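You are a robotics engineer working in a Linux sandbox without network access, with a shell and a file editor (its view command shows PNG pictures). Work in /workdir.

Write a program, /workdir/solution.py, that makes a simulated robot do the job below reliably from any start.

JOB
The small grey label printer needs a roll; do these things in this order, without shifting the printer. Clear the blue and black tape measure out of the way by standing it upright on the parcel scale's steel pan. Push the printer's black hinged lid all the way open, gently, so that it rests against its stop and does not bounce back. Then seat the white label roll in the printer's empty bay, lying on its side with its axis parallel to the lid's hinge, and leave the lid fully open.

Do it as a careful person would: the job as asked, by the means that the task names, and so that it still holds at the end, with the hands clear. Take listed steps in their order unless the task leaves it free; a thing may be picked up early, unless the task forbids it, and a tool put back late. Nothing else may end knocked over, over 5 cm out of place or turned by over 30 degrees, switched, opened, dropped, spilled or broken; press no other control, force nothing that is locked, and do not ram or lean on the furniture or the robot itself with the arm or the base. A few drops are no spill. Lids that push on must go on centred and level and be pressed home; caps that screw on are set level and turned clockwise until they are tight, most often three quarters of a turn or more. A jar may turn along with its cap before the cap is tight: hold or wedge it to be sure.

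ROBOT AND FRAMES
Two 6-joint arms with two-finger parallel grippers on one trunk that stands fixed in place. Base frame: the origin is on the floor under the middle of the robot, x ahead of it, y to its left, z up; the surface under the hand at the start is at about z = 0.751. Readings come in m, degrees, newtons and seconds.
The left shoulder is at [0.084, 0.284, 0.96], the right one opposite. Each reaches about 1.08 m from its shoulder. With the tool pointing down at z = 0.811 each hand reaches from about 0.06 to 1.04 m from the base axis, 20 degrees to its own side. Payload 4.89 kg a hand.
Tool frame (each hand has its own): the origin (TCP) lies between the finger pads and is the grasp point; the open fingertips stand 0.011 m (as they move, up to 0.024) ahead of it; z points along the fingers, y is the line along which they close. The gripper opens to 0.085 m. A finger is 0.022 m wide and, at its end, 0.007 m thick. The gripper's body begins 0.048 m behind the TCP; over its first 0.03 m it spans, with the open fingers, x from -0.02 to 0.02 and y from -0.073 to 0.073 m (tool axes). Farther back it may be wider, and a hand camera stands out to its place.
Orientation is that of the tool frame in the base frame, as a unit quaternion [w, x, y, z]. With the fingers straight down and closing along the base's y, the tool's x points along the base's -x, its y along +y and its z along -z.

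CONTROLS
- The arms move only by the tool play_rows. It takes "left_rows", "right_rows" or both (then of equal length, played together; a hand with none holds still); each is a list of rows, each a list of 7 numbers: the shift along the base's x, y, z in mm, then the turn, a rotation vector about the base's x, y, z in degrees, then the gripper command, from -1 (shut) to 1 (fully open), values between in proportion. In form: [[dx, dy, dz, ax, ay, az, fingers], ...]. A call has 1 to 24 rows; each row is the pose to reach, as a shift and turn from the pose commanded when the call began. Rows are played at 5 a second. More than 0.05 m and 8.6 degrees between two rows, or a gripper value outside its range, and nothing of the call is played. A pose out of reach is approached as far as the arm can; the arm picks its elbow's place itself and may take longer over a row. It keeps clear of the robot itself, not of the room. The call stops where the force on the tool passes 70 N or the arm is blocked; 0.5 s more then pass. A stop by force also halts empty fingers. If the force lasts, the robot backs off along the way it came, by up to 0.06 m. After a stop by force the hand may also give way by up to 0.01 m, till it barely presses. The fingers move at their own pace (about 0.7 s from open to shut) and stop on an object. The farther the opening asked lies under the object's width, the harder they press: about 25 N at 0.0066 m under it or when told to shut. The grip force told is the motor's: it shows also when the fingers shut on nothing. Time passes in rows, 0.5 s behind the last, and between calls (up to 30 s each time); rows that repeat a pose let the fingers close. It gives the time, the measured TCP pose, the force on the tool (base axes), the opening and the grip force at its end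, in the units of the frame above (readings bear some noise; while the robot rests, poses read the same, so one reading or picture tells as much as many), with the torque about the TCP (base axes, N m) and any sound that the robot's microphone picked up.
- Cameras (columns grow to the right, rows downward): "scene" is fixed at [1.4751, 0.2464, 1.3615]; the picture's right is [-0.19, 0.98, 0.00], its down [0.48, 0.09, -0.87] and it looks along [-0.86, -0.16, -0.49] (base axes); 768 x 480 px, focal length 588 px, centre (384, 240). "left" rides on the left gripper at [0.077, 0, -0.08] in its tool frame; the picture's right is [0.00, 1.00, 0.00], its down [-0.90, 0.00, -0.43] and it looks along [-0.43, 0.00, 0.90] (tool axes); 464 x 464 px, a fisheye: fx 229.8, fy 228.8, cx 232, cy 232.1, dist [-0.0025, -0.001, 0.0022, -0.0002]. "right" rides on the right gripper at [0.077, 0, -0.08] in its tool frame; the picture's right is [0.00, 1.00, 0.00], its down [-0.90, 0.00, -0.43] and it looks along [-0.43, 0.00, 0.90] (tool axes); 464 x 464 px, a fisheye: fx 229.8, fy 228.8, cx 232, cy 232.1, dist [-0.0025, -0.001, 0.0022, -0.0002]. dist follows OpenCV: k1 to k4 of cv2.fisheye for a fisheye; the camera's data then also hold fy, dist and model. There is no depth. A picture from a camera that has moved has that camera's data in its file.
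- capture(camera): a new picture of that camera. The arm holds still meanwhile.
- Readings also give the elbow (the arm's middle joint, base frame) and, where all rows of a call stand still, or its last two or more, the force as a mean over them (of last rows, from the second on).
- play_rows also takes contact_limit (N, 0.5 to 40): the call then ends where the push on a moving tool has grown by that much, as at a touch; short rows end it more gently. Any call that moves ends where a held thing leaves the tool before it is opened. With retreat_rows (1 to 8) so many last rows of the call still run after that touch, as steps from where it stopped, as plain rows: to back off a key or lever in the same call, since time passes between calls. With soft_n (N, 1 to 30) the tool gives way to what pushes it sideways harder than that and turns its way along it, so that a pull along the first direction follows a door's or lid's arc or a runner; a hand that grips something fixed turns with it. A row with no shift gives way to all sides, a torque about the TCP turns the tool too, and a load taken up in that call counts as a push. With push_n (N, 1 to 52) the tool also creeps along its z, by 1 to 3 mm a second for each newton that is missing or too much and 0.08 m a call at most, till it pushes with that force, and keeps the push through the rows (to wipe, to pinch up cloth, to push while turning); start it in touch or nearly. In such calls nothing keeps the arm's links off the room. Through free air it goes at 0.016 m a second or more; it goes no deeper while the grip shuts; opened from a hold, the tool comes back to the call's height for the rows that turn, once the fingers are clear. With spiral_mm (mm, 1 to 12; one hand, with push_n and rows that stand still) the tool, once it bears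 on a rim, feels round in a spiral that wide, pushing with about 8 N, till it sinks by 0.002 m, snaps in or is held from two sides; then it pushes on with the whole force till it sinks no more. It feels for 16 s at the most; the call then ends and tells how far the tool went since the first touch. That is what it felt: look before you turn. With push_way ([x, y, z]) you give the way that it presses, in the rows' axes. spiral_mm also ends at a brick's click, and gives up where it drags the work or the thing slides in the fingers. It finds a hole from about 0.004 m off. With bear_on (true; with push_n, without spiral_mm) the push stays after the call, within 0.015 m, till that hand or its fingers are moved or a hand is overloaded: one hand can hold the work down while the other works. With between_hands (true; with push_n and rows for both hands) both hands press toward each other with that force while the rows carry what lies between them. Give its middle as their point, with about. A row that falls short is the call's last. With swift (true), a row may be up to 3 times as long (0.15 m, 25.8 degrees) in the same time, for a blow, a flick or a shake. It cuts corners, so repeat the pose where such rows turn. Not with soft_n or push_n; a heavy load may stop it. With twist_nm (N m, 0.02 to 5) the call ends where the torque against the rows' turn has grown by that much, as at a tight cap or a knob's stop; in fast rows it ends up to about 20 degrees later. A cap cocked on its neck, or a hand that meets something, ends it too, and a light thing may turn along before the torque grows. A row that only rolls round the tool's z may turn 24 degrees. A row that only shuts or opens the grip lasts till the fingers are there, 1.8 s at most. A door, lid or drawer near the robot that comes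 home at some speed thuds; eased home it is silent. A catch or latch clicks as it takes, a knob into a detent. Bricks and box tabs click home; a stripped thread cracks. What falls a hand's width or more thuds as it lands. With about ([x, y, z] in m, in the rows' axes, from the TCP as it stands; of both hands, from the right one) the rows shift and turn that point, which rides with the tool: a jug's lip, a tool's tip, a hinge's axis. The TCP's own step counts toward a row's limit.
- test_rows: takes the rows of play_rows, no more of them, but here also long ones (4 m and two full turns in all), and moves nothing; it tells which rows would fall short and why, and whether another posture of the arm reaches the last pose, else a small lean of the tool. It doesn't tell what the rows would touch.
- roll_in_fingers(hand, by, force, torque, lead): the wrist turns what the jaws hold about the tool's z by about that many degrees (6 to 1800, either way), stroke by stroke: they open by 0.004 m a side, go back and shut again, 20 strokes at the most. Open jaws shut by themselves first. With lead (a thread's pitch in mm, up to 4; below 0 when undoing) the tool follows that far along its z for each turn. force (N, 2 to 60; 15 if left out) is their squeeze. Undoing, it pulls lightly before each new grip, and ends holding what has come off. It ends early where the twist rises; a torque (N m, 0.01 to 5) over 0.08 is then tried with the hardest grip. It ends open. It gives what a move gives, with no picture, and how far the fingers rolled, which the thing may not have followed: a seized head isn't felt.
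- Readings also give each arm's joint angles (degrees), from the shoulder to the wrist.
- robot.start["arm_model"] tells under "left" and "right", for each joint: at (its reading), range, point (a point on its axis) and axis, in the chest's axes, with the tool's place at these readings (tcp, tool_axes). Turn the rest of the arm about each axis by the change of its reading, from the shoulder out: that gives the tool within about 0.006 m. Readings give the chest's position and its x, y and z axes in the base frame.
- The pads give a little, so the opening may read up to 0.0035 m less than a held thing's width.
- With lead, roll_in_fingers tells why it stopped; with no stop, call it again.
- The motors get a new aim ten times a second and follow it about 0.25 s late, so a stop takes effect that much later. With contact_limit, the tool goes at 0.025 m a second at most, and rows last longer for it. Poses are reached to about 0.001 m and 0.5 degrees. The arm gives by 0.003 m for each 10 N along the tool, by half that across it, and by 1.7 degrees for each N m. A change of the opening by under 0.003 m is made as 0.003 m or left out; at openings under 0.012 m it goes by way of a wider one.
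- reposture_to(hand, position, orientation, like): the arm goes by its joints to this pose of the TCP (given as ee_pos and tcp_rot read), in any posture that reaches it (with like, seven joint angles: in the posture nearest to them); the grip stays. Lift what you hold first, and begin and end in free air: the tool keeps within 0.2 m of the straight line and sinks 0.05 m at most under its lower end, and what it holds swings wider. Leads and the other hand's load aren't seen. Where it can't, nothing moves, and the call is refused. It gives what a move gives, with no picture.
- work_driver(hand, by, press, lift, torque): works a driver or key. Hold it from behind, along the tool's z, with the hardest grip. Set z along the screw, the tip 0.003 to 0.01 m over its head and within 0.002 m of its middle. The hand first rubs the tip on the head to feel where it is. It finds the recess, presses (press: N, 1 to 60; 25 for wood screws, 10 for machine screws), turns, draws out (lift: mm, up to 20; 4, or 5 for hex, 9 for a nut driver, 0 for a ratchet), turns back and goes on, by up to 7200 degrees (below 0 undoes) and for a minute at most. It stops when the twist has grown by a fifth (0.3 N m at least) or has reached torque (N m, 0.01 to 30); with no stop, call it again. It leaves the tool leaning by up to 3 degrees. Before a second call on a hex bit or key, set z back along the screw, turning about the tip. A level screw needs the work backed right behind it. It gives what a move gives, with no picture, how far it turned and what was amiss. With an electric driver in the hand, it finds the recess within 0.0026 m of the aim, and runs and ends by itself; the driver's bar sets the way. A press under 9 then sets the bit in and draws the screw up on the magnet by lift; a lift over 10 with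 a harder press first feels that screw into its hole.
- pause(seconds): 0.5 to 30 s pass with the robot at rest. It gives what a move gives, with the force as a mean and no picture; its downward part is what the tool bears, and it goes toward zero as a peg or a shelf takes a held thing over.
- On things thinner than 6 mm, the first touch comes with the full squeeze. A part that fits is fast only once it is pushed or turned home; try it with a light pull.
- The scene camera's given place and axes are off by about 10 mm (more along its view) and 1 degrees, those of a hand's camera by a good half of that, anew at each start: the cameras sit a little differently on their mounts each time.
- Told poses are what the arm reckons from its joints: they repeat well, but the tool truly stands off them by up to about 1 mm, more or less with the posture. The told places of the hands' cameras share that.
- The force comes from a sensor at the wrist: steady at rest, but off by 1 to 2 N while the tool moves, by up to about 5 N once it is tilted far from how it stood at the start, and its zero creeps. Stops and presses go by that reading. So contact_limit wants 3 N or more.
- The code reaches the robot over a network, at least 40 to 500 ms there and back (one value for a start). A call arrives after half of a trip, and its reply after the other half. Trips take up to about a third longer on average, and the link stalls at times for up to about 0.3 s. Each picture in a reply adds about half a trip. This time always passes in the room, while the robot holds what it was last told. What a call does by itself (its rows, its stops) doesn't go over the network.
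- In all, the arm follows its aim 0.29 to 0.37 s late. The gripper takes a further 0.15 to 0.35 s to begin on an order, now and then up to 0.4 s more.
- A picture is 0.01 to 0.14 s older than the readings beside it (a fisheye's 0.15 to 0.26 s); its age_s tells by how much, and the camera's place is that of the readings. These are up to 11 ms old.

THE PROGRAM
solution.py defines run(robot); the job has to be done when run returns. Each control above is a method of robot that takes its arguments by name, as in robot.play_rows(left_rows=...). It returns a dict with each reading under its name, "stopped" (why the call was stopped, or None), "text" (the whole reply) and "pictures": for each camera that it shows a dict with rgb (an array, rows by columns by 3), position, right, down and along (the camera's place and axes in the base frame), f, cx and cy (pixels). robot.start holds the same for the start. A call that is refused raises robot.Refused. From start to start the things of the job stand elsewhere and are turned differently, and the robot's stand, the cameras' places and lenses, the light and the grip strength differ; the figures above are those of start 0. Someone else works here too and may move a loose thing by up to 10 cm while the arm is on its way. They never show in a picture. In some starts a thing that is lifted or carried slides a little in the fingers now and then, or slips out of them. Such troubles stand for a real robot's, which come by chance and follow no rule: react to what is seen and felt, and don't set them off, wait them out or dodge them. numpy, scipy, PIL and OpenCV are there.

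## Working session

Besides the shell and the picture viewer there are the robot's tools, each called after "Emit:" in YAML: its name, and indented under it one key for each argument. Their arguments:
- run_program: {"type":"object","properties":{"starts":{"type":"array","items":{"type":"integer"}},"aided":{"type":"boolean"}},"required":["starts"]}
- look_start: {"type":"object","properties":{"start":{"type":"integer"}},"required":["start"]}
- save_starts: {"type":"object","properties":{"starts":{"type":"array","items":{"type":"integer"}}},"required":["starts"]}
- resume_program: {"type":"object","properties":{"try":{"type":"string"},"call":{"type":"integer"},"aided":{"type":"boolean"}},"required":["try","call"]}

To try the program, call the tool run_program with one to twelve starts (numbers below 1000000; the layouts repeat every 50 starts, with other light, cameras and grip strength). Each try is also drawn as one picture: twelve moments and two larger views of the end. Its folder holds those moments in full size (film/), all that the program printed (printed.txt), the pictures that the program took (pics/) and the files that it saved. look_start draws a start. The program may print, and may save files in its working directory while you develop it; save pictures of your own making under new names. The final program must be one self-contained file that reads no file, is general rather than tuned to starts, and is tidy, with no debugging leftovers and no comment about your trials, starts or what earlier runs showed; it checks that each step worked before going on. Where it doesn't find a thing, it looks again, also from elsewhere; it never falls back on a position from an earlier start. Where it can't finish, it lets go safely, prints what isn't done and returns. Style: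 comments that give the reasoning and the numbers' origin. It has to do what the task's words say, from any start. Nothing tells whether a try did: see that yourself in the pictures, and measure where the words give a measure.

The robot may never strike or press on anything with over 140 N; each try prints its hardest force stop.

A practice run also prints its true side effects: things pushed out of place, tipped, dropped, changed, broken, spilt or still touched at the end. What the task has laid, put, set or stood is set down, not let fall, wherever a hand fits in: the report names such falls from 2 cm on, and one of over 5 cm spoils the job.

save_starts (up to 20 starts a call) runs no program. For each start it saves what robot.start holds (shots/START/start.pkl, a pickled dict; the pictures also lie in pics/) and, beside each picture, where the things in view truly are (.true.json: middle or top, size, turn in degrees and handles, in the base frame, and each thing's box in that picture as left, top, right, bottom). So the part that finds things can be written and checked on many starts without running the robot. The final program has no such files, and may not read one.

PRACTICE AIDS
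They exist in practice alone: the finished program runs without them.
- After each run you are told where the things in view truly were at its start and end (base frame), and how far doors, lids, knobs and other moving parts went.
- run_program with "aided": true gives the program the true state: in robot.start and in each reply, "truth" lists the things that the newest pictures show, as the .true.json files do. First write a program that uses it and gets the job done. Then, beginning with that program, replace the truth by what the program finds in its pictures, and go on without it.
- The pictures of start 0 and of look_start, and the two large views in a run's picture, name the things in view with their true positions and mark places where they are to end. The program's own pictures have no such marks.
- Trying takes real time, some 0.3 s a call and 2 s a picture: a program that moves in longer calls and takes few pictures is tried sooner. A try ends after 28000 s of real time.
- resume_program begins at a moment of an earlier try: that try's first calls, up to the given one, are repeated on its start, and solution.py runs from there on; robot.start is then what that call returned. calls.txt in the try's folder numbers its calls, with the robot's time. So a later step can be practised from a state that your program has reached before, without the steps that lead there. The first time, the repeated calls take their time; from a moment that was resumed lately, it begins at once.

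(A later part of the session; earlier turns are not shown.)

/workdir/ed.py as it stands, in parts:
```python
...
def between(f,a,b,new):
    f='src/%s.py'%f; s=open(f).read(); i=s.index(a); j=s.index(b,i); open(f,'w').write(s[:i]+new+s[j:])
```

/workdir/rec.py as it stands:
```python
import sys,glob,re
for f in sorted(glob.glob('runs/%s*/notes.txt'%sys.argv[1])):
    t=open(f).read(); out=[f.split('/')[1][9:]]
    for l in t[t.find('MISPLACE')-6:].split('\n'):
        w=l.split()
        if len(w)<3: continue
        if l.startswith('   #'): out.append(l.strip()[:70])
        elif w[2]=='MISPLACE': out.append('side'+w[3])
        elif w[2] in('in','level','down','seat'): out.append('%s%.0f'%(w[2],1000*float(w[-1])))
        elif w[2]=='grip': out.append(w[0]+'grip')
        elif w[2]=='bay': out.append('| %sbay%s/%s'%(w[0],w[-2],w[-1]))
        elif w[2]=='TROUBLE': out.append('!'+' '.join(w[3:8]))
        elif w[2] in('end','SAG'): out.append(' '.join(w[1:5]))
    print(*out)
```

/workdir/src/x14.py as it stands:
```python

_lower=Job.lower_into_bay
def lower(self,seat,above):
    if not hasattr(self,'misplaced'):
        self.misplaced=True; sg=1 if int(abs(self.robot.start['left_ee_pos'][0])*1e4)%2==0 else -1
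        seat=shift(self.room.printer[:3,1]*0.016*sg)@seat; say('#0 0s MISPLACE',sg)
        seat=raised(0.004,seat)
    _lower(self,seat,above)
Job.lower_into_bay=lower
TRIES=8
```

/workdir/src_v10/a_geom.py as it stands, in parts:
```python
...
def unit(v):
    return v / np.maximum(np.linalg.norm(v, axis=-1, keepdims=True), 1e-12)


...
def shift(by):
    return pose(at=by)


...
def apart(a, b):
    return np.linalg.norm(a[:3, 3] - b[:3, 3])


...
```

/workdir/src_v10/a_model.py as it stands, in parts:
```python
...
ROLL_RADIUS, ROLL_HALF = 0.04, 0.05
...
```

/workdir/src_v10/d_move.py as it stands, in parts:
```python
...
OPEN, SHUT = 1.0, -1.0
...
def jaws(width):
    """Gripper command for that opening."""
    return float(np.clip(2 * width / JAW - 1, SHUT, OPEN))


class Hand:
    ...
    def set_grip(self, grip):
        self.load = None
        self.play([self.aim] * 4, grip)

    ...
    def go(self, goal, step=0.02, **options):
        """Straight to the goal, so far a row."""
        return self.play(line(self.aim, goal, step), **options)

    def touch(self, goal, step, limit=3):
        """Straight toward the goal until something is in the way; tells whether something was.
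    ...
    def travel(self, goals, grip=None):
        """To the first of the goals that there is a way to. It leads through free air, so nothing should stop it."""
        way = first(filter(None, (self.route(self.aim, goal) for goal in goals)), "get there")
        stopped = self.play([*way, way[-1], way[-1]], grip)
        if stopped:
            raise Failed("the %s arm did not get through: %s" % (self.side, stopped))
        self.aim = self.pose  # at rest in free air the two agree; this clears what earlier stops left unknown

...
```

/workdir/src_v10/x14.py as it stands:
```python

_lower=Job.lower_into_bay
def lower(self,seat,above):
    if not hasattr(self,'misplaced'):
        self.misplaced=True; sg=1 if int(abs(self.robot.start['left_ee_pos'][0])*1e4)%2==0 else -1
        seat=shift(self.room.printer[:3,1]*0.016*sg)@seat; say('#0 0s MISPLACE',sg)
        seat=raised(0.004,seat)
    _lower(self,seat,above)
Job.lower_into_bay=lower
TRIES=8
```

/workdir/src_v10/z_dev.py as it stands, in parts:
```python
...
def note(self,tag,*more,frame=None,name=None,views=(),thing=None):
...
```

Emit:
run_program:
  starts: [57,52,63,64,68,81]
  aided: true

```text
start 57: the program ran to its end; ended at 614 s after 224 calls; force stops 0; side effects: none; picture: runs/055_start57/film.png
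truly, at the start (base frame, m): tape measure middle [0.844, 0.201, 0.916], turned -88.0 degrees; scale platter top [0.724, -0.129, 0.819], turned 179.0 degrees; printer lid middle [0.842, 0.201, 0.877], turned to -0.0 degrees (shut 0.0, open 100.0); label roll middle [0.367, -0.183, 0.798], turned -86.0 degrees; bench lamp switch middle [0.46, 0.422, 1.152], turned to 8.0 degrees (shut -8.0, open 8.0); print button middle [0.727, 0.241, 0.886], slid to -0.0 (shut 0.0, open 0.003); printer switch middle [0.731, 0.151, 0.886], turned to -8.0 degrees (shut -8.0, open 8.0); scale switch middle [0.6, 0.037, 0.807], turned to 8.0 degrees (shut -8.0, open 8.0); cleaning rag middle [0.339, 0.3, 0.76], its own corners [[0.198, 0.341, 0.759], [0.2, 0.338, 0.761], [0.455, 0.384, 0.761], [0.455, 0.385, 0.759]], 52% lying open; label printer middle [0.76, 0.197, 0.822], turned -88.0 degrees; tare button middle [0.665, 0.036, 0.807], slid to -0.0 (shut 0.0, open 0.003); label printer plug middle [0.774, 0.435, 0.831], turned 2.0 degrees
truly, at the end (base frame, m): tape measure middle [0.72, -0.131, 0.853], turned -142.0 degrees; scale platter top [0.724, -0.129, 0.819], turned 179.0 degrees; printer lid middle [0.915, 0.204, 0.937], turned to 100.0 degrees (shut 0.0, open 100.0); label roll middle [0.844, 0.194, 0.843], turned -71.0 degrees; bench lamp switch middle [0.46, 0.422, 1.152], turned to 8.0 degrees (shut -8.0, open 8.0); long carton flap middle [0.638, -0.669, 1.06], turned to 120.0 degrees (shut 0.0, open 120.0); daylight lamp box middle [0.525, -0.489, 0.871], turned -83.0 degrees; daylight lamp box middle [0.534, -0.623, 0.871], turned -92.0 degrees; daylight lamp box middle [0.522, -0.354, 0.871], turned -88.0 degrees; short carton flap middle [0.775, -0.399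, 1.056], turned to 120.0 degrees (shut 0.0, open 120.0)
truly, parts that move: printer lid turns from 0 (shut) to 100 (open) degrees: -0 at the start, -0 to 100 on the way, 100 at the end; bench lamp switch turns from -8 (shut) to 8 (open) degrees: 8 at the start, 8 to 8 on the way, 8 at the end; print button slides from 0 (shut) to 3 (open) mm: -0 at the start, -0 to -0 on the way, -0 at the end; printer switch turns from -8 (shut) to 8 (open) degrees: -8 at the start, -8 to -8 on the way, -8 at the end; scale switch turns from -8 (shut) to 8 (open) degrees: 8 at the start, 8 to 8 on the way, 8 at the end; tare button slides from 0 (shut) to 3 (open) mm: -0 at the start, -0 to -0 on the way, -0 at the end; long carton flap turns from 0 (shut) to 120 (open) degrees: 120 at the start, 120 to 120 on the way, 120 at the end; short carton flap turns from 0 (shut) to 120 (open) degrees: 120 at the start, 120 to 120 on the way, 120 at the end
Giving up: it does not stay as it is put. Not done: seat the roll.

start 52: the program ran to its end; ended at 621 s after 210 calls; force stops 0; side effects: none; picture: runs/055_start52/film.png
truly, at the start (base frame, m): tape measure middle [0.857, 0.166, 0.904], turned -92.0 degrees; scale platter top [0.791, -0.162, 0.808], turned -92.0 degrees; printer lid middle [0.856, 0.166, 0.866], turned to -0.0 degrees (shut 0.0, open 100.0); label roll middle [0.502, -0.071, 0.787], turned -41.0 degrees; bench lamp switch middle [0.491, 0.417, 1.14], turned to 8.0 degrees (shut -8.0, open 8.0); short carton flap middle [0.742, -0.426, 1.044], turned to 120.0 degrees (shut 0.0, open 120.0); daylight lamp box middle [0.493, -0.361, 0.86], turned -92.0 degrees; print button middle [0.744, 0.215, 0.874], slid to -0.0 (shut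 0.0, open 0.003); printer switch middle [0.741, 0.125, 0.874], turned to -8.0 degrees (shut -8.0, open 8.0); tare button middle [0.625, -0.218, 0.795], slid to -0.0 (shut 0.0, open 0.003); cleaning rag middle [0.362, 0.305, 0.748], its own corners [[0.224, 0.356, 0.748], [0.226, 0.353, 0.749], [0.484, 0.379, 0.75], [0.484, 0.381, 0.748]], 52% lying open; scale switch middle [0.623, -0.283, 0.795], turned to 8.0 degrees (shut -8.0, open 8.0); daylight lamp box middle [0.486, -0.496, 0.86], turned -87.0 degrees; label printer middle [0.774, 0.169, 0.81], turned -92.0 degrees
truly, at the end (base frame, m): tape measure middle [0.785, -0.155, 0.841], turned -149.0 degrees; scale platter top [0.791, -0.162, 0.808], turned -92.0 degrees; printer lid middle [0.93, 0.165, 0.926], turned to 100.0 degrees (shut 0.0, open 100.0); label roll middle [0.853, 0.171, 0.806], turned -92.0 degrees; bench lamp switch middle [0.491, 0.417, 1.14], turned to 8.0 degrees (shut -8.0, open 8.0); long carton flap middle [0.584, -0.685, 1.049], turned to 120.0 degrees (shut 0.0, open 120.0); short carton flap middle [0.742, -0.426, 1.044], turned to 120.0 degrees (shut 0.0, open 120.0); daylight lamp box middle [0.486, -0.496, 0.86], turned -87.0 degrees; daylight lamp box middle [0.484, -0.631, 0.86], turned -96.0 degrees; daylight lamp box middle [0.493, -0.361, 0.86], turned -92.0 degrees
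truly, parts that move: printer lid turns from 0 (shut) to 100 (open) degrees: -0 at the start, -0 to 100 on the way, 100 at the end; bench lamp switch turns from -8 (shut) to 8 (open) degrees: 8 at the start, 8 to 8 on the way, 8 at the end; short carton flap turns from 0 (shut) to 120 (open) degrees: 120 at the start, 120 to 120 on the way, 120 at the end; print button slides from 0 (shut) to 3 (open) mm: -0 at the start, -0 to -0 on the way, -0 at the end; printer switch turns from -8 (shut) to 8 (open) degrees: -8 at the start, -8 to -8 on the way, -8 at the end; tare button slides from 0 (shut) to 3 (open) mm: -0 at the start, -0 to -0 on the way, -0 at the end; scale switch turns from -8 (shut) to 8 (open) degrees: 8 at the start, 8 to 8 on the way, 8 at the end; long carton flap turns from 0 (shut) to 120 (open) degrees: 120 at the start, 120 to 120 on the way, 120 at the end

start 63: the program ran to its end; ended at 449 s after 157 calls; force stops 0; side effects: none; picture: runs/055_start63/film.png
truly, at the start (base frame, m): tape measure middle [0.687, -0.065, 0.906], turned 52.0 degrees; scale platter top [0.933, 0.161, 0.809], turned 52.0 degrees; printer lid middle [0.688, -0.066, 0.867], turned to -0.0 degrees (shut 0.0, open 100.0); label roll middle [0.96, -0.207, 0.788], turned 58.0 degrees; long carton flap middle [0.697, 0.435, 0.996], turned to -0.2 degrees (shut 0.0, open 120.0); long carton flap middle [0.791, 0.361, 0.996], turned to -0.2 degrees (shut 0.0, open 120.0); label printer plug middle [0.588, -0.289, 0.821], turned 142.0 degrees; bench lamp switch middle [0.836, -0.483, 1.142], turned to 8.0 degrees (shut -8.0, open 8.0); print button middle [0.749, -0.171, 0.876], slid to -0.0 (shut 0.0, open 0.003); packed carton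 middle [0.744, 0.398, 0.872], turned 52.0 degrees
truly, at the end (base frame, m): tape measure middle [0.875, 0.099, 0.843], turned 30.0 degrees; scale platter top [0.933, 0.161, 0.809], turned 52.0 degrees; printer lid middle [0.63, -0.021, 0.927], turned to 100.0 degrees (shut 0.0, open 100.0); label roll middle [0.694, -0.064, 0.807], turned 52.0 degrees; long carton flap middle [0.697, 0.435, 0.996], turned to -0.2 degrees (shut 0.0, open 120.0); bench lamp switch middle [0.836, -0.483, 1.142], turned to 8.0 degrees (shut -8.0, open 8.0)
truly, parts that move: printer lid turns from 0 (shut) to 100 (open) degrees: -0 at the start, -0 to 100 on the way, 100 at the end; long carton flap turns from 0 (shut) to 120 (open) degrees: -0.2 at the start, -0.2 to -0.2 on the way, -0.2 at the end; long carton flap turns from 0 (shut) to 120 (open) degrees: -0.2 at the start, -0.2 to -0.2 on the way, -0.2 at the end; bench lamp switch turns from -8 (shut) to 8 (open) degrees: 8 at the start, 8 to 8 on the way, 8 at the end; print button slides from 0 (shut) to 3 (open) mm: -0 at the start, -0 to -0 on the way, -0 at the end; long carton flap turns from 0 (shut) to 120 (open) degrees: -0.2 at the start, -0.2 to -0.2 on the way, -0.2 at the end; printer switch turns from -8 (shut) to 8 (open) degrees: -8 at the start, -8 to -8 on the way, -8 at the end; tare button slides from 0 (shut) to 3 (open) mm: -0 at the start, -0 to -0 on the way, -0 at the end

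start 64: the program ran to its end; ended at 673 s after 231 calls; force stops 0; side effects: none; picture: runs/055_start64/film.png
truly, at the start (base frame, m): tape measure middle [0.846, 0.19, 0.899], turned -88.0 degrees; scale platter top [0.802, -0.158, 0.802], turned -88.0 degrees; printer lid middle [0.845, 0.19, 0.86], turned to -0.0 degrees (shut 0.0, open 100.0); label roll middle [0.261, -0.136, 0.781], turned 163.0 degrees; bench lamp switch middle [0.464, 0.414, 1.135], turned to 8.0 degrees (shut -8.0, open 8.0); print button middle [0.73, 0.23, 0.868], slid to -0.0 (shut 0.0, open 0.003); printer switch middle [0.733, 0.141, 0.869], turned to -8.0 degrees (shut -8.0, open 8.0); daylight lamp box middle [0.52, -0.362, 0.854], turned -88.0 degrees
truly, at the end (base frame, m): tape measure middle [0.799, -0.152, 0.836], turned -147.0 degrees; scale platter top [0.802, -0.158, 0.802], turned -88.0 degrees; printer lid middle [0.918, 0.194, 0.92], turned to 100.0 degrees (shut 0.0, open 100.0); label roll middle [0.841, 0.187, 0.8], turned 92.0 degrees; bench lamp switch middle [0.464, 0.414, 1.135], turned to 8.0 degrees (shut -8.0, open 8.0); long carton flap middle [0.634, -0.679, 1.043], turned to 120.0 degrees (shut 0.0, open 120.0); daylight lamp box middle [0.523, -0.497, 0.854], turned -83.0 degrees; short carton flap middle [0.773, -0.409, 1.038], turned to 120.0 degrees (shut 0.0, open 120.0); daylight lamp box middle [0.52, -0.362, 0.854], turned -88.0 degrees; daylight lamp box middle [0.531, -0.632, 0.854], turned -92.0 degrees
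truly, parts that move: printer lid turns from 0 (shut) to 100 (open) degrees: -0 at the start, -0 to 100 on the way, 100 at the end; bench lamp switch turns from -8 (shut) to 8 (open) degrees: 8 at the start, 8 to 8 on the way, 8 at the end; print button slides from 0 (shut) to 3 (open) mm: -0 at the start, -0 to -0 on the way, -0 at the end; printer switch turns from -8 (shut) to 8 (open) degrees: -8 at the start, -8 to -8 on the way, -8 at the end; long carton flap turns from 0 (shut) to 120 (open) degrees: 120 at the start, 120 to 120 on the way, 120 at the end; short carton flap turns from 0 (shut) to 120 (open) degrees: 120 at the start, 120 to 120 on the way, 120 at the end; tare button slides from 0 (shut) to 3 (open) mm: -0 at the start, -0 to -0 on the way, -0 at the end; long carton flap turns from 0 (shut) to 120 (open) degrees: 120 at the start, 120 to 120 on the way, 120 at the end

start 68: the program ran to its end; ended at 580 s after 221 calls; force stops 0; side effects: none; picture: runs/055_start68/film.png
truly, at the start (base frame, m): tape measure middle [0.89, 0.089, 0.905], turned -95.0 degrees; scale platter top [0.806, -0.235, 0.809], turned -95.0 degrees; printer lid middle [0.889, 0.089, 0.866], turned to -0.0 degrees (shut 0.0, open 100.0); label roll middle [0.477, -0.08, 0.788], turned 11.0 degrees; bench lamp switch middle [0.539, 0.359, 1.141], turned to 8.0 degrees (shut -8.0, open 8.0); print button middle [0.78, 0.144, 0.875], slid to -0.0 (shut 0.0, open 0.003); short carton flap middle [0.742, -0.496, 1.045], turned to 120.0 degrees (shut 0.0, open 120.0); daylight lamp box middle [0.497, -0.418, 0.861], turned -95.0 degrees; printer switch middle [0.772, 0.054, 0.875], turned to -8.0 degrees (shut -8.0, open 8.0); cleaning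 rag middle [0.404, 0.255, 0.749], its own corners [[0.269, 0.314, 0.749], [0.27, 0.311, 0.75], [0.53, 0.322, 0.75], [0.53, 0.324, 0.749]], 52% lying open; tare button middle [0.637, -0.282, 0.796], slid to -0.0 (shut 0.0, open 0.003); scale switch middle [0.631, -0.347, 0.796], turned to 8.0 degrees (shut -8.0, open 8.0)
truly, at the end (base frame, m): tape measure middle [0.803, -0.231, 0.842], turned 146.0 degrees; scale platter top [0.806, -0.235, 0.809], turned -95.0 degrees; printer lid middle [0.962, 0.083, 0.927], turned to 100.0 degrees (shut 0.0, open 100.0); label roll middle [0.89, 0.082, 0.832], turned 102.0 degrees; long carton flap middle [0.57, -0.746, 1.05], turned to 120.0 degrees (shut 0.0, open 120.0); short carton flap middle [0.742, -0.496, 1.045], turned to 120.0 degrees (shut 0.0, open 120.0); daylight lamp box middle [0.483, -0.552, 0.861], turned -90.0 degrees; daylight lamp box middle [0.497, -0.418, 0.861], turned -95.0 degrees; daylight lamp box middle [0.473, -0.687, 0.861], turned -99.0 degrees
truly, parts that move: printer lid turns from 0 (shut) to 100 (open) degrees: -0 at the start, -0 to 100 on the way, 100 at the end; bench lamp switch turns from -8 (shut) to 8 (open) degrees: 8 at the start, 8 to 8 on the way, 8 at the end; print button slides from 0 (shut) to 3 (open) mm: -0 at the start, -0 to -0 on the way, -0 at the end; short carton flap turns from 0 (shut) to 120 (open) degrees: 120 at the start, 120 to 120 on the way, 120 at the end; printer switch turns from -8 (shut) to 8 (open) degrees: -8 at the start, -8 to -8 on the way, -8 at the end; tare button slides from 0 (shut) to 3 (open) mm: -0 at the start, -0 to -0 on the way, -0 at the end; scale switch turns from -8 (shut) to 8 (open) degrees: 8 at the start, 8 to 8 on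 the way, 8 at the end; long carton flap turns from 0 (shut) to 120 (open) degrees: 120 at the start, 120 to 120 on the way, 120 at the end
Giving up: the roll has moved. Not done: seat the roll.

start 81: the program ran to its end; ended at 653 s after 243 calls; force stops 0; side effects: none; picture: runs/055_start81/film.png
truly, at the start (base frame, m): tape measure middle [0.876, 0.244, 0.916], turned -84.0 degrees; scale platter top [0.855, -0.09, 0.82], turned -84.0 degrees; printer lid middle [0.874, 0.243, 0.877], turned to -0.0 degrees (shut 0.0, open 100.0); label roll middle [0.475, -0.131, 0.799], turned 167.0 degrees; bench lamp switch middle [0.479, 0.441, 1.152], turned to 8.0 degrees (shut -8.0, open 8.0); daylight lamp box middle [0.588, -0.329, 0.872], turned -84.0 degrees
truly, at the end (base frame, m): tape measure middle [0.858, -0.089, 0.853], turned -164.0 degrees; scale platter top [0.855, -0.09, 0.82], turned -84.0 degrees; printer lid middle [0.947, 0.25, 0.938], turned to 100.0 degrees (shut 0.0, open 100.0); label roll middle [0.556, 0.228, 0.799], turned 90.0 degrees; long carton flap middle [0.723, -0.637, 1.061], turned to 120.0 degrees (shut 0.0, open 120.0); daylight lamp box middle [0.6, -0.464, 0.872], turned -79.0 degrees; daylight lamp box middle [0.617, -0.598, 0.872], turned -88.0 degrees; daylight lamp box middle [0.588, -0.329, 0.872], turned -84.0 degrees
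truly, parts that move: printer lid turns from 0 (shut) to 100 (open) degrees: -0 at the start, -0 to 100 on the way, 100 at the end; bench lamp switch turns from -8 (shut) to 8 (open) degrees: 8 at the start, 8 to 8 on the way, 8 at the end; long carton flap turns from 0 (shut) to 120 (open) degrees: 120 at the start, 120 to 120 on the way, 120 at the end; printer switch turns from -8 (shut) to 8 (open) degrees: -8 at the start, -8 to -8 on the way, -8 at the end; print button slides from 0 (shut) to 3 (open) mm: -0 at the start, -0 to -0 on the way, -0 at the end; tare button slides from 0 (shut) to 3 (open) mm: -0 at the start, -0 to -0 on the way, -0 at the end; long carton flap turns from 0 (shut) to 120 (open) degrees: 120 at the start, 120 to 120 on the way, 120 at the end; long carton flap turns from 0 (shut) to 120 (open) degrees: -0.2 at the start, -0.2 to -0.2 on the way, -0.2 at the end
Giving up: it does not stay as it is put. Not done: seat the roll.
```

```bash
cd /workdir && python3 rec.py 055; for s in 57 68 81; do echo == $s; grep -A200 MISPLACE runs/055_start$s/notes.txt | grep -v check | cut -c1-170 | head -40; done
```

```text
52 side1 seat0 | #113bay36/0 in1 level4 level29 | #134bay41/0 in0 level2 level16 | #154bay90/0 #160grip down8 #181grip seat1 | #197bay9/1 621s end lid 100.0
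57 side-1 seat0 | #110bay35/0 in1 level1 level1 | #127bay37/0 in0 level0 level0 | #144bay38/0 in0 level1 level0 | #161bay38/0 in1 level1 level1 | #178bay39/0 in0 level1 level1 | #195bay42/0 in0 level1 level11 | #212bay44/0 in1 level1 level8 614s end lid 100.0
63 side-1 seat5 seat4 seat4 seat3 seat3 seat-0 | #145bay24/1 449s end lid 100.0
64 side1 seat0 | #141bay47/0 in1 level2 level28 | #159bay50/0 in0 level1 level1 | #177bay90/0 #183grip down0 #204grip seat1 | #219bay114/1 673s end lid 100.0
68 side-1 seat0 | #123bay66/0 in0 level0 level0 | #140bay68/0 in1 level2 level1 | #158bay78/0 in1 level1 level10 | #175bay77/0 in1 level1 level14 | #192bay76/0 in1 level0 level13 | #209bay76/0 in1 level1 level14 580s end lid 100.0
81 side1 seat-0 | #112bay35/0 in1 #120 ['stopped in row 7 (left hand): the held thing left the tool'] level0 level0 | #132bay39/0 in1 level1 level24 | #151bay40/0 in2 level0 level24 | #172bay40/0 in1 level0 level21 | #191bay40/0 in2 level2 level28 | #212bay44/0 in1 level0 level19 | #229bay90/0 #235grip down9 652s end lid 100.0
== 57
#0 0s MISPLACE -1
#100 299s seat lid 100.0 [0. 0. 0.] [0. 0. 0.] F [ 0.5  0.1 -2.7] gap 0.0796 0.0005
#110 0s bay roll at [-0.061 -0.001 -0.028] up [-1. -0.  1.] merit [1.7  1.79 1.14] err [ 0.1 -2.1  2.4] 0.6 tilt 35 0
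#114 332s in lid 100.0 [0. 0. 0.] [0. 0. 0.] F [2.3 0.2 0.3] gap 0.084 0.0007
#116 336s level lid 100.0 [0. 0. 0.] [0. 0. 0.] F [-0.1  0.   0.4] gap 0.0773 0.0006
#118 343s level lid 100.0 [0. 0. 0.] [0. 0. 0.] F [ 0.2 -0.7  0.4] gap 0.0773 0.0009
#127 0s bay roll at [-0.061 -0.002 -0.029] up [-1.  0.  1.] merit [1.79 0.94 1.2 ] err [ 0.4 -1.   1.2] 0.3 tilt 37 0
#131 375s in lid 100.0 [0. 0. 0.] [0. 0. 0.] F [ 2.9 -0.3  0.4] gap 0.0853 0.0003
#133 379s level lid 100.0 [0. 0. 0.] [0. 0. 0.] F [ 0.5 -0.4 -0.1] gap 0.0773 0.0001
#135 386s level lid 100.0 [0. 0. 0.] [0. 0. 0.] F [ 0.4 -0.4  0.2] gap 0.0773 0.0004
#144 0s bay roll at [-0.061 -0.003 -0.029] up [-1.  0.  1.] merit [1.83 0.9  1.15] err [ 0.3 -1.   1.5] -0.1 tilt 38 0
#148 418s in lid 100.0 [0. 0. 0.] [0. 0. 0.] F [ 2.8 -0.2  1. ] gap 0.0848 0.0002
#150 422s level lid 100.0 [0. 0. 0.] [0. 0. 0.] F [ 0.5 -0.5  0. ] gap 0.0769 0.0008
#152 429s level lid 100.0 [0. 0. 0.] [0. 0. 0.] F [-0.1 -0.5 -0.1] gap 0.0769 0.0004
#161 0s bay roll at [-0.062 -0.004 -0.029] up [-1.  0.  1.] merit [1.87 0.91 1.11] err [ 0.7 -1.1  1.8] -0.3 tilt 38 0
#165 461s in lid 100.0 [0. 0. 0.] [0. 0. 0.] F [ 3.3 -0.7  1.2] gap 0.0848 0.0008
#167 465s level lid 100.0 [0. 0. 0.] [0. 0. 0.] F [-0.  -0.4 -0.6] gap 0.0769 0.0007
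#169 472s level lid 100.0 [0. 0. 0.] [0. 0. 0.] F [ 0.4 -0.5 -0.1] gap 0.0769 0.0007
#178 0s bay roll at [-0.062 -0.004 -0.029] up [-1.  0.  1.] merit [1.87 0.93 1.12] err [ 0.2 -1.3  1.7] -0.2 tilt 39 0
#182 504s in lid 100.0 [0. 0. 0.] [0. 0. 0.] F [ 2.7 -0.5  0. ] gap 0.0848 0.0005
#184 508s level lid 100.0 [0. 0. 0.] [0. 0. 0.] F [ 0.3 -0.6 -0.6] gap 0.0769 0.0007
#186 515s level lid 100.0 [0. 0. 0.] [0. 0. 0.] F [ 0.1 -0.8 -0.2] gap 0.0769 0.001
#195 0s bay roll at [-0.063 -0.006 -0.029] up [-1.  0.  1.] merit [1.81 0.95 1.12] err [ 0.  -1.1  2.1] 0.8 tilt 42 0
#199 547s in lid 100.0 [0. 0. 0.] [0. 0. 0.] F [ 2.4 -0.  -0.1] gap 0.0848 0.0004
#201 551s level lid 100.0 [0. 0. 0.] [0. 0. 0.] F [ 0.6 -0.4 -0.7] gap 0.0769 0.0009
#203 557s level lid 100.0 [0. 0. 0.] [0. 0. 0.] F [2.  0.2 2.1] gap 0.0773 0.0112
#212 0s bay roll at [-0.061 -0.007 -0.031] up [ 1.  0. -1.] merit [1.69 0.97 1.07] err [-0.4 -1.2  1.2] 1.2 tilt 44 0
#216 588s in lid 100.0 [0. 0. 0.] [0. 0. 0.] F [ 2.4 -0.2 -0.4] gap 0.0853 0.0013
#218 592s level lid 100.0 [0. 0. 0.] [0. 0. 0.] F [ 0.5 -0.  -0.4] gap 0.0773 0.0011
#220 599s level lid 100.0 [0. 0. 0.] [0. 0. 0.] F [1.7 0.4 1.2] gap 0.0777 0.0077
#224 614s end lid 100.0 [0. 0. 0.] [0. 0. 0.] F [-0.9  0.2 -0.7] gap 0.0853
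== 68
#0 0s MISPLACE -1
#113 314s seat lid 100.0 [0. 0. 0.] [0. 0. 0.] F [-0.8 -0.4 -3. ] gap 0.0792 0.0004
#123 0s bay roll at [-0.063 -0.001 -0.029] up [ 1. -0. -1.] merit [1.62 1.67 0.95] err [-1.4  2.   1.8] 0.6 tilt 66 0
#127 347s in lid 100.0 [0. 1. 0.] [0. 0. 0.] F [-1.   0.   1.4] gap 0.0836 0.0004
#129 350s level lid 100.0 [0. 1. 0.] [0. 0. 0.] F [-1.2 -0.1 -0.1] gap 0.0776 0.0005
#131 357s level lid 100.0 [0. 1. 0.] [0. 0. 0.] F [-0.4  0.1  0. ] gap 0.0776 0.0004
#140 0s bay roll at [-0.062 -0.001 -0.029] up [-1. -0.  1.] merit [1.7  0.9  1.16] err [-0.4  1.5  1.7] -1.6 tilt 68 0
#144 389s in lid 100.0 [0. 1. 0.] [0. 0. 0.] F [-0.2 -0.7  1.9] gap 0.0853 0.0006
#147 397s level lid 100.0 [0. 1. 0.] [0. 0. 0.] F [-0.6 -0.4  0.2] gap 0.0771 0.0015
#149 404s level lid 100.0 [0. 1. 0.] [0. 0. 0.] F [-0.8 -0.4  0.6] gap 0.0771 0.0007
#158 0s bay roll at [-0.063 -0.004 -0.03 ] up [ 1.  0. -1.] merit [1.7  0.88 1.06] err [-0.1  1.5  1.3] -2.9 tilt 78 0
#162 436s in lid 100.0 [0. 1. 0.] [0. 0. 0.] F [-0.2 -0.3  2.1] gap 0.0853 0.0012
#164 440s level lid 100.0 [0. 1. 0.] [0. 0. 0.] F [-0.3 -0.5  0.7] gap 0.0771 0.0006
#166 446s level lid 100.0 [0. 1. 0.] [0. 0. 0.] F [ 0.5 -0.6  1.6] gap 0.0776 0.0101
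#175 0s bay roll at [-0.062 -0.006 -0.031] up [-1.  0.  1.] merit [1.64 0.88 1.17] err [-0.8  1.2  0.2] -0.9 tilt 77 0
#179 478s in lid 100.0 [0. 1. 0.] [0. 0. 0.] F [ 0.4 -0.2  2.9] gap 0.0853 0.0007
#181 482s level lid 100.0 [0. 1. 0.] [0. 0. 0.] F [-0.3 -0.5  0.1] gap 0.0771 0.0006
#183 486s level lid 100.0 [0. 1. 0.] [0. 0. 0.] F [0.5 0.5 1.6] gap 0.0776 0.0143
#192 0s bay roll at [-0.062 -0.007 -0.031] up [ 1.  0. -1.] merit [1.59 0.95 1.17] err [-0.9  2.2  1.9] -0.1 tilt 76 0
#196 518s in lid 100.0 [0. 1. 0.] [0. 0. 0.] F [-1.1 -0.3  2.2] gap 0.0853 0.0006
#198 521s level lid 100.0 [0. 1. 0.] [0. 0. 0.] F [-0.5  0.1  0.9] gap 0.0771 0.0001
#200 526s level lid 100.0 [0. 1. 0.] [0. 0. 0.] F [-0.   0.3  1.8] gap 0.0776 0.0134
#209 0s bay roll at [-0.061 -0.008 -0.031] up [-1.  0.  1.] merit [1.57 0.88 1.19] err [-1.5  2.   1.9] 0.4 tilt 76 0
#213 558s in lid 100.0 [0. 1. 0.] [0. 0. 0.] F [ 0.8 -1.3  3.4] gap 0.0853 0.0008
#215 561s level lid 100.0 [0. 1. 0.] [0. 0. 0.] F [-0.9 -0.1  0.7] gap 0.0771 0.0006
#217 567s level lid 100.0 [0. 1. 0.] [0. 0. 0.] F [ 0.2 -0.3  1.3] gap 0.0771 0.0139
#221 580s end lid 100.0 [0. 1. 0.] [0. 0. 0.] F [-0.4 -0.1  0.8] gap 0.0853
== 81
#0 0s MISPLACE 1
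#102 299s seat lid 100.0 [-1.  0.  0.] [ 0. -1.  0.] F [-0.1 -0.5 -3.8] gap 0.0796 -0.0001
#112 0s bay roll at [-0.061 -0.    -0.028] up [-1.  0. -1.] merit [1.45 1.54 0.85] err [ 1.4 -1.3  3.8] -0.4 tilt 35 0
#116 331s in lid 100.0 [0. 0. 0.] [ 0. -1.  0.] F [ 0.1 -1.   3. ] gap 0.0844 0.0011
   #120 ['stopped in row 7 (left hand): the held thing left the tool']
#121 341s level lid 100.0 [0. 0. 0.] [ 0. -1.  0.] F [-0.7 -1.2  0.1] gap 0.0776 0.0004
#123 348s level lid 100.0 [0. 0. 0.] [ 0. -1.  0.] F [-0.5 -1.1  0.3] gap 0.0776 0.0004
#132 0s bay roll at [-0.062  0.004 -0.029] up [-1.  1. -0.] merit [1.48 1.   0.85] err [ 0.7 -0.7  2.8] 2.4 tilt 39 0
#136 379s in lid 100.0 [0. 0. 0.] [ 0. -1.  0.] F [-1.6 -1.1  1.7] gap 0.0852 0.0007
#140 390s level lid 100.0 [ 0. -1.  0.] [ 0. -1.  0.] F [-2.   5.7  1.8] gap 0.08 0.0011
#142 392s level lid 100.0 [ 0. -1.  0.] [ 0. -1.  0.] F [-1.5  0.6 -0.7] gap 0.0796 0.0244
#151 0s bay roll at [-0.066  0.003 -0.029] up [-1. -0. -1.] merit [1.57 0.76 0.88] err [ 0.7 -0.3  3.1] 0.9 tilt 40 0
#157 429s in lid 100.0 [ 0. -1.  0.] [ 0. -1.  0.] F [1.3 0.1 4.3] gap 0.0852 0.0022
#161 439s level lid 100.0 [ 0. -1.  0.] [ 0. -1.  0.] F [-2.1  4.8  0.8] gap 0.08 0.0005
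#163 442s level lid 100.0 [ 0. -1.  0.] [ 0. -1.  0.] F [-0.5  0.6 -0.4] gap 0.0796 0.0245
#172 0s bay roll at [-0.065  0.003 -0.03 ] up [-1.  0. -1.] merit [1.56 0.77 0.86] err [0.5 0.2 2.1] 0.3 tilt 40 0
#176 474s in lid 100.0 [ 0. -1.  0.] [ 0. -1.  0.] F [-1.1 -0.7  1.3] gap 0.0852 0.0008
#180 484s level lid 100.0 [ 0. -1.  0.] [ 0. -1.  0.] F [-1.9  5.8  2.3] gap 0.0804 0.0005
#182 488s level lid 100.0 [ 0. -1.  0.] [ 0. -1.  0.] F [-0.9  0.4 -0.8] gap 0.0796 0.0214
#191 0s bay roll at [-0.066  0.002 -0.029] up [-1.  0. -1.] merit [1.63 0.71 0.74] err [ 0.  -0.7  4.4] 0.2 tilt 40 0
#197 524s in lid 100.0 [ 0. -1.  0.] [ 0. -1.  0.] F [ 1.6 -2.   4.9] gap 0.0852 0.0021
#201 534s level lid 100.0 [ 0. -1.  0.] [ 0. -1.  0.] F [-0.7 -0.  -1.8] gap 0.0804 0.0022
#203 537s level lid 100.0 [ 0. -1.  0.] [ 0. -1.  0.] F [ 0.1  0.7 -0.5] gap 0.0804 0.0277
#212 0s bay roll at [-0.065  0.007 -0.029] up [ 1. -0.  1.] merit [1.54 0.95 0.78] err [ 0.8 -0.4  2.8] 1.0 tilt 44 0
#216 568s in lid 100.0 [ 0. -1.  0.] [ 0. -1.  0.] F [-0.2 -0.7  0.5] gap 0.0852 0.0008
#218 572s level lid 100.0 [ 0. -1.  0.] [ 0. -1.  0.] F [-0.6 -0.8 -1.9] gap 0.082 0.0003
#220 576s level lid 100.0 [ 0. -1.  0.] [ 0. -1.  0.] F [-2.3 -1.3  1. ] gap 0.082 0.0194
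#229 0s bay roll at [-0.067 -0.007 -0.035] up [-1.  0.  0.] merit [1.79 0.7  0.88] err [ 0.7 -0.8 -0.4] -3.8 tilt 90 0
#235 616s grip lid 100.0 [ 0. -1.  0.] [ 0. -1.  0.] F [-0.2 -0.8  0. ] gap 0.0796 30.0
#240 643s down lid 100.0 [ 0. -1.  0.] [ 0. -1.  0.] F [-1.2 -1.2 -2.1] gap 0.0796 0.0092
#243 652s end lid 100.0 [ 0. -1.  0.] [ 0. -1.  0.] F [-0.1  0.  -0.1] gap 0.0852
```

```bash
cd /workdir && cat calls.py; python3 calls.py 055_start57 113 121 | cut -c1-230; python3 calls.py 054_start57 116 124 | cut -c1-230;  python3 calls.py 054_start60 117 125 | cut -c1-230
```

```text
import pickle,sys,numpy as np
np.set_printoptions(precision=1,suppress=True,linewidth=200)
for n,name,k,r in pickle.load(open('runs/%s/calls.pkl'%sys.argv[1],'rb')):
    if int(sys.argv[2])<=n<=int(sys.argv[3]) and name!='capture':
        sd='right' if 'right_rows' in k else 'left'; rows=k.get(sd+'_rows',[[]])
        print(n,r['time_s'],len(rows),np.array(rows[-1]),k.get('contact_limit'),r[sd+'_ee_pos'],r[sd+'_force'],r[sd+'_ft_torque'],r[sd+'_finger_gap'],r[sd+'_finger_force'],str(r['stopped'])[:18],r[sd+'_joint angles'] if len(sys.argv)>4 else '')
113 327.7 10 [  23.6  -30.6 -123.5   24.1    3.6  -28.7    1. ] None [0.8282, 0.123, 0.936] [1.9, 0.1, 0.3] [-0.02, 0.2, 0.15] 0.084 0.0 None 
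114 332.1 18 [ 16.   34.2 -58.9  -0.2  -0.   -0.2   1. ] 5.0 [0.8443, 0.1565, 0.8771] [2.3, 0.3, 0.3] [-0.04, 0.26, 0.18] 0.084 0.1 None 
115 334.1 4 [0.  0.  0.  0.  0.  0.  0.8] None [0.8443, 0.157, 0.8772] [1.5, -0.5, 1.0] [-0.04, 0.32, 0.2] 0.0773 0.8 None 
116 336.4 7 [ -2.7  16.   20.4 -20.   -0.9   0.    0.8] 6.0 [0.8418, 0.1729, 0.8977] [-0.1, 0.0, 0.4] [0.01, -0.03, 0.01] 0.0773 0.1 None 
117 342.0 24 [-3.8 23.5  0.   0.   0.  -0.   0.8] 3.0 [0.8383, 0.1963, 0.8976] [0.4, -0.5, 0.5] [0.07, 0.03, 0.04] 0.0773 0.1 None 
118 343.2 2 [-0.3  2.   0.   0.   0.   0.   0.8] 3.0 [0.8376, 0.1979, 0.8978] [0.2, -0.7, 0.4] [0.09, -0.01, 0.04] 0.0773 0.1 None 
119 345.2 4 [0. 0. 0. 0. 0. 0. 1.] None [0.8376, 0.1979, 0.8978] [0.2, -0.6, 0.6] [0.08, 0.01, 0.04] 0.0853 0.0 None 
120 347.2 6 [-11.7  -9.   47.8   0.    0.    0.    1. ] None [0.8261, 0.1893, 0.9451] [0.3, -0.2, -0.3] [0.05, 0.01, 0.03] 0.0853 0.0 None 
121 349.3 6 [-29.3 -38.1 113.1   0.2   7.8  -0.6   1. ] None [0.7965, 0.1514, 1.0582] [0.3, 0.3, -0.7] [0.03, 0.0, 0.0] 0.0853 0.1 None 
116 337.1 10 [  24.5  -30.9 -123.1   24.2    3.6  -28.3    1. ] None [0.829, 0.123, 0.9363] [2.5, 0.0, 0.0] [0.03, 0.25, 0.19] 0.084 0.2 None 
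117 341.5 18 [ 14.9  34.6 -58.8  -0.2  -0.   -0.1   1. ] 5.0 [0.8436, 0.1574, 0.8781] [3.9, -0.9, 1.8] [0.02, 0.36, 0.28] 0.084 0.1 None 
118 343.3 4 [0.  0.  0.  0.  0.  0.  0.8] None [0.8434, 0.1571, 0.8778] [1.6, -0.7, 0.1] [-0.04, 0.28, 0.2] 0.0773 0.6 None 
119 345.1 5 [-2.  -0.1 19.   0.   0.   0.   0.8] 6.0 [0.8425, 0.1572, 0.8965] [2.0, 0.5, 0.1] [-0.04, 0.21, 0.13] 0.0773 0.0 None 
120 350.8 24 [-3.  23.7  0.   0.   0.   0.   0.8] 3.0 [0.8389, 0.1809, 0.8965] [2.5, -0.2, -0.3] [0.07, 0.26, 0.21] 0.0773 0.1 None 
121 354.4 14 [-1.7 13.8  0.   0.   0.  -0.   0.8] 3.0 [0.8374, 0.1952, 0.8965] [2.4, 0.4, 0.0] [-0.03, 0.26, 0.17] 0.0773 0.1 None 
122 356.2 4 [0. 0. 0. 0. 0. 0. 1.] None [0.8374, 0.1951, 0.8965] [2.4, 0.5, -0.2] [-0.02, 0.27, 0.18] 0.0853 0.0 None 
123 358.0 5 [-11.  -24.8  42.    0.    0.    0.    1. ] None [0.8259, 0.1698, 0.9386] [2.5, 0.7, -0.7] [-0.02, 0.26, 0.15] 0.0853 0.1 None 
124 360.1 6 [-30.2 -19.  120.2 -19.8   6.9   0.7   1. ] None [0.7959, 0.1513, 1.0594] [0.4, 0.3, -1.3] [0.01, 0.01, 0.0] 0.0853 0.0 None 
117 333.4 14 [  55.8   55.  -115.7   23.8   24.   -49.4    1. ] None [0.9314, 0.2816, 0.9258] [0.7, 0.8, -0.5] [-0.09, 0.11, 0.01] 0.0843 0.0 None 
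118 337.7 18 [ 14.2  25.4 -63.2  -0.1  -0.1   0.2   1. ] 5.0 [0.9457, 0.3069, 0.8636] [0.4, 0.6, -0.8] [-0.06, 0.06, 0.0] 0.0843 0.0 None 
119 339.9 4 [0.  0.  0.  0.  0.  0.  0.8] None [0.9455, 0.307, 0.8637] [0.4, 0.7, -0.3] [-0.07, 0.08, 0.01] 0.0815 18.0 None 
120 341.8 6 [-2.  -0.2 20.   0.   0.   0.   0.8] 6.0 [0.9436, 0.3072, 0.8821] [1.0, 0.9, -4.7] [-0.06, 0.15, 0.0] 0.0812 15.8 None 
121 347.3 24 [  0.8 -23.4   0.    0.    0.    0.    0.8] 3.0 [0.9444, 0.2832, 0.8831] [0.9, 1.2, -4.2] [-0.08, 0.18, 0.02] 0.0812 16.2 None 
122 350.9 14 [  0.5 -13.6   0.    0.    0.    0.    0.8] 3.0 [0.9452, 0.2696, 0.8832] [0.7, 1.4, -4.3] [-0.11, 0.14, -0.01] 0.0809 15.9 None 
123 352.8 4 [0. 0. 0. 0. 0. 0. 1.] None [0.9448, 0.2695, 0.8833] [-0.9, 1.4, 0.0] [-0.16, 0.16, -0.02] 0.0851 0.5 None 
124 354.5 5 [-10.1 -17.9  45.6   0.    0.    0.    1. ] None [0.9348, 0.2518, 0.9292] [0.6, 1.2, -0.8] [-0.11, 0.11, -0.02] 0.0851 0.0 None 
125 356.4 6 [-44.  -16.4 119.2 -14.2   2.6  -5.3   1. ] None [0.891, 0.2353, 1.0478] [-0.2, -0.1, -0.4] [0.0, 0.0, -0.01] 0.0851 0.1 None 
```

```bash
cd /workdir && cp src_v10/e_plan.py src_v10/f_job.py src/ && cat > e_tmp.py <<'EOF'
from ed import *
between('f_job','        hand.travel([near], OPEN)\n        hand.touch(pinch','    def look_into_bay','''        hand.travel([near], OPEN)
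        for inward in (0, 0.006, 0.012):  # the higher of the two fingers may pass just outside the rim
            aside = shift(inward * unit((over - up)[:3, 3]))
            hand.touch(aside @ pinch, 0.004, 5)
            self.note("in", apart(hand.pose, aside @ pinch))
            if apart(hand.pose, aside @ pinch) > 0.005:
                break
            hand.set_grip(jaws(2 * ROLL_RADIUS - 0.003))  # lightly, so that it can swing
            held = hand.gap > 2 * ROLL_RADIUS - 0.0015
            if held:
                hand.touch(aside @ up, 0.004, 6)
                self.note("level", apart(hand.pose, aside @ up))
                hand.touch(over, 0.001)  # a harder push on a guide would turn the printer
                self.note("level", apart(hand.pose, over))
            hand.set_grip(OPEN)
            if held:
                break
        hand.go(hand.aim @ shift(-0.06 * Z), 0.01)

''')
EOF
python3 e_tmp.py && ./mk.sh src/x14.py && awk 'length>140{print FILENAME": "FNR": "length}' src/[a-f]_*.py
```

```text
(no output)
```

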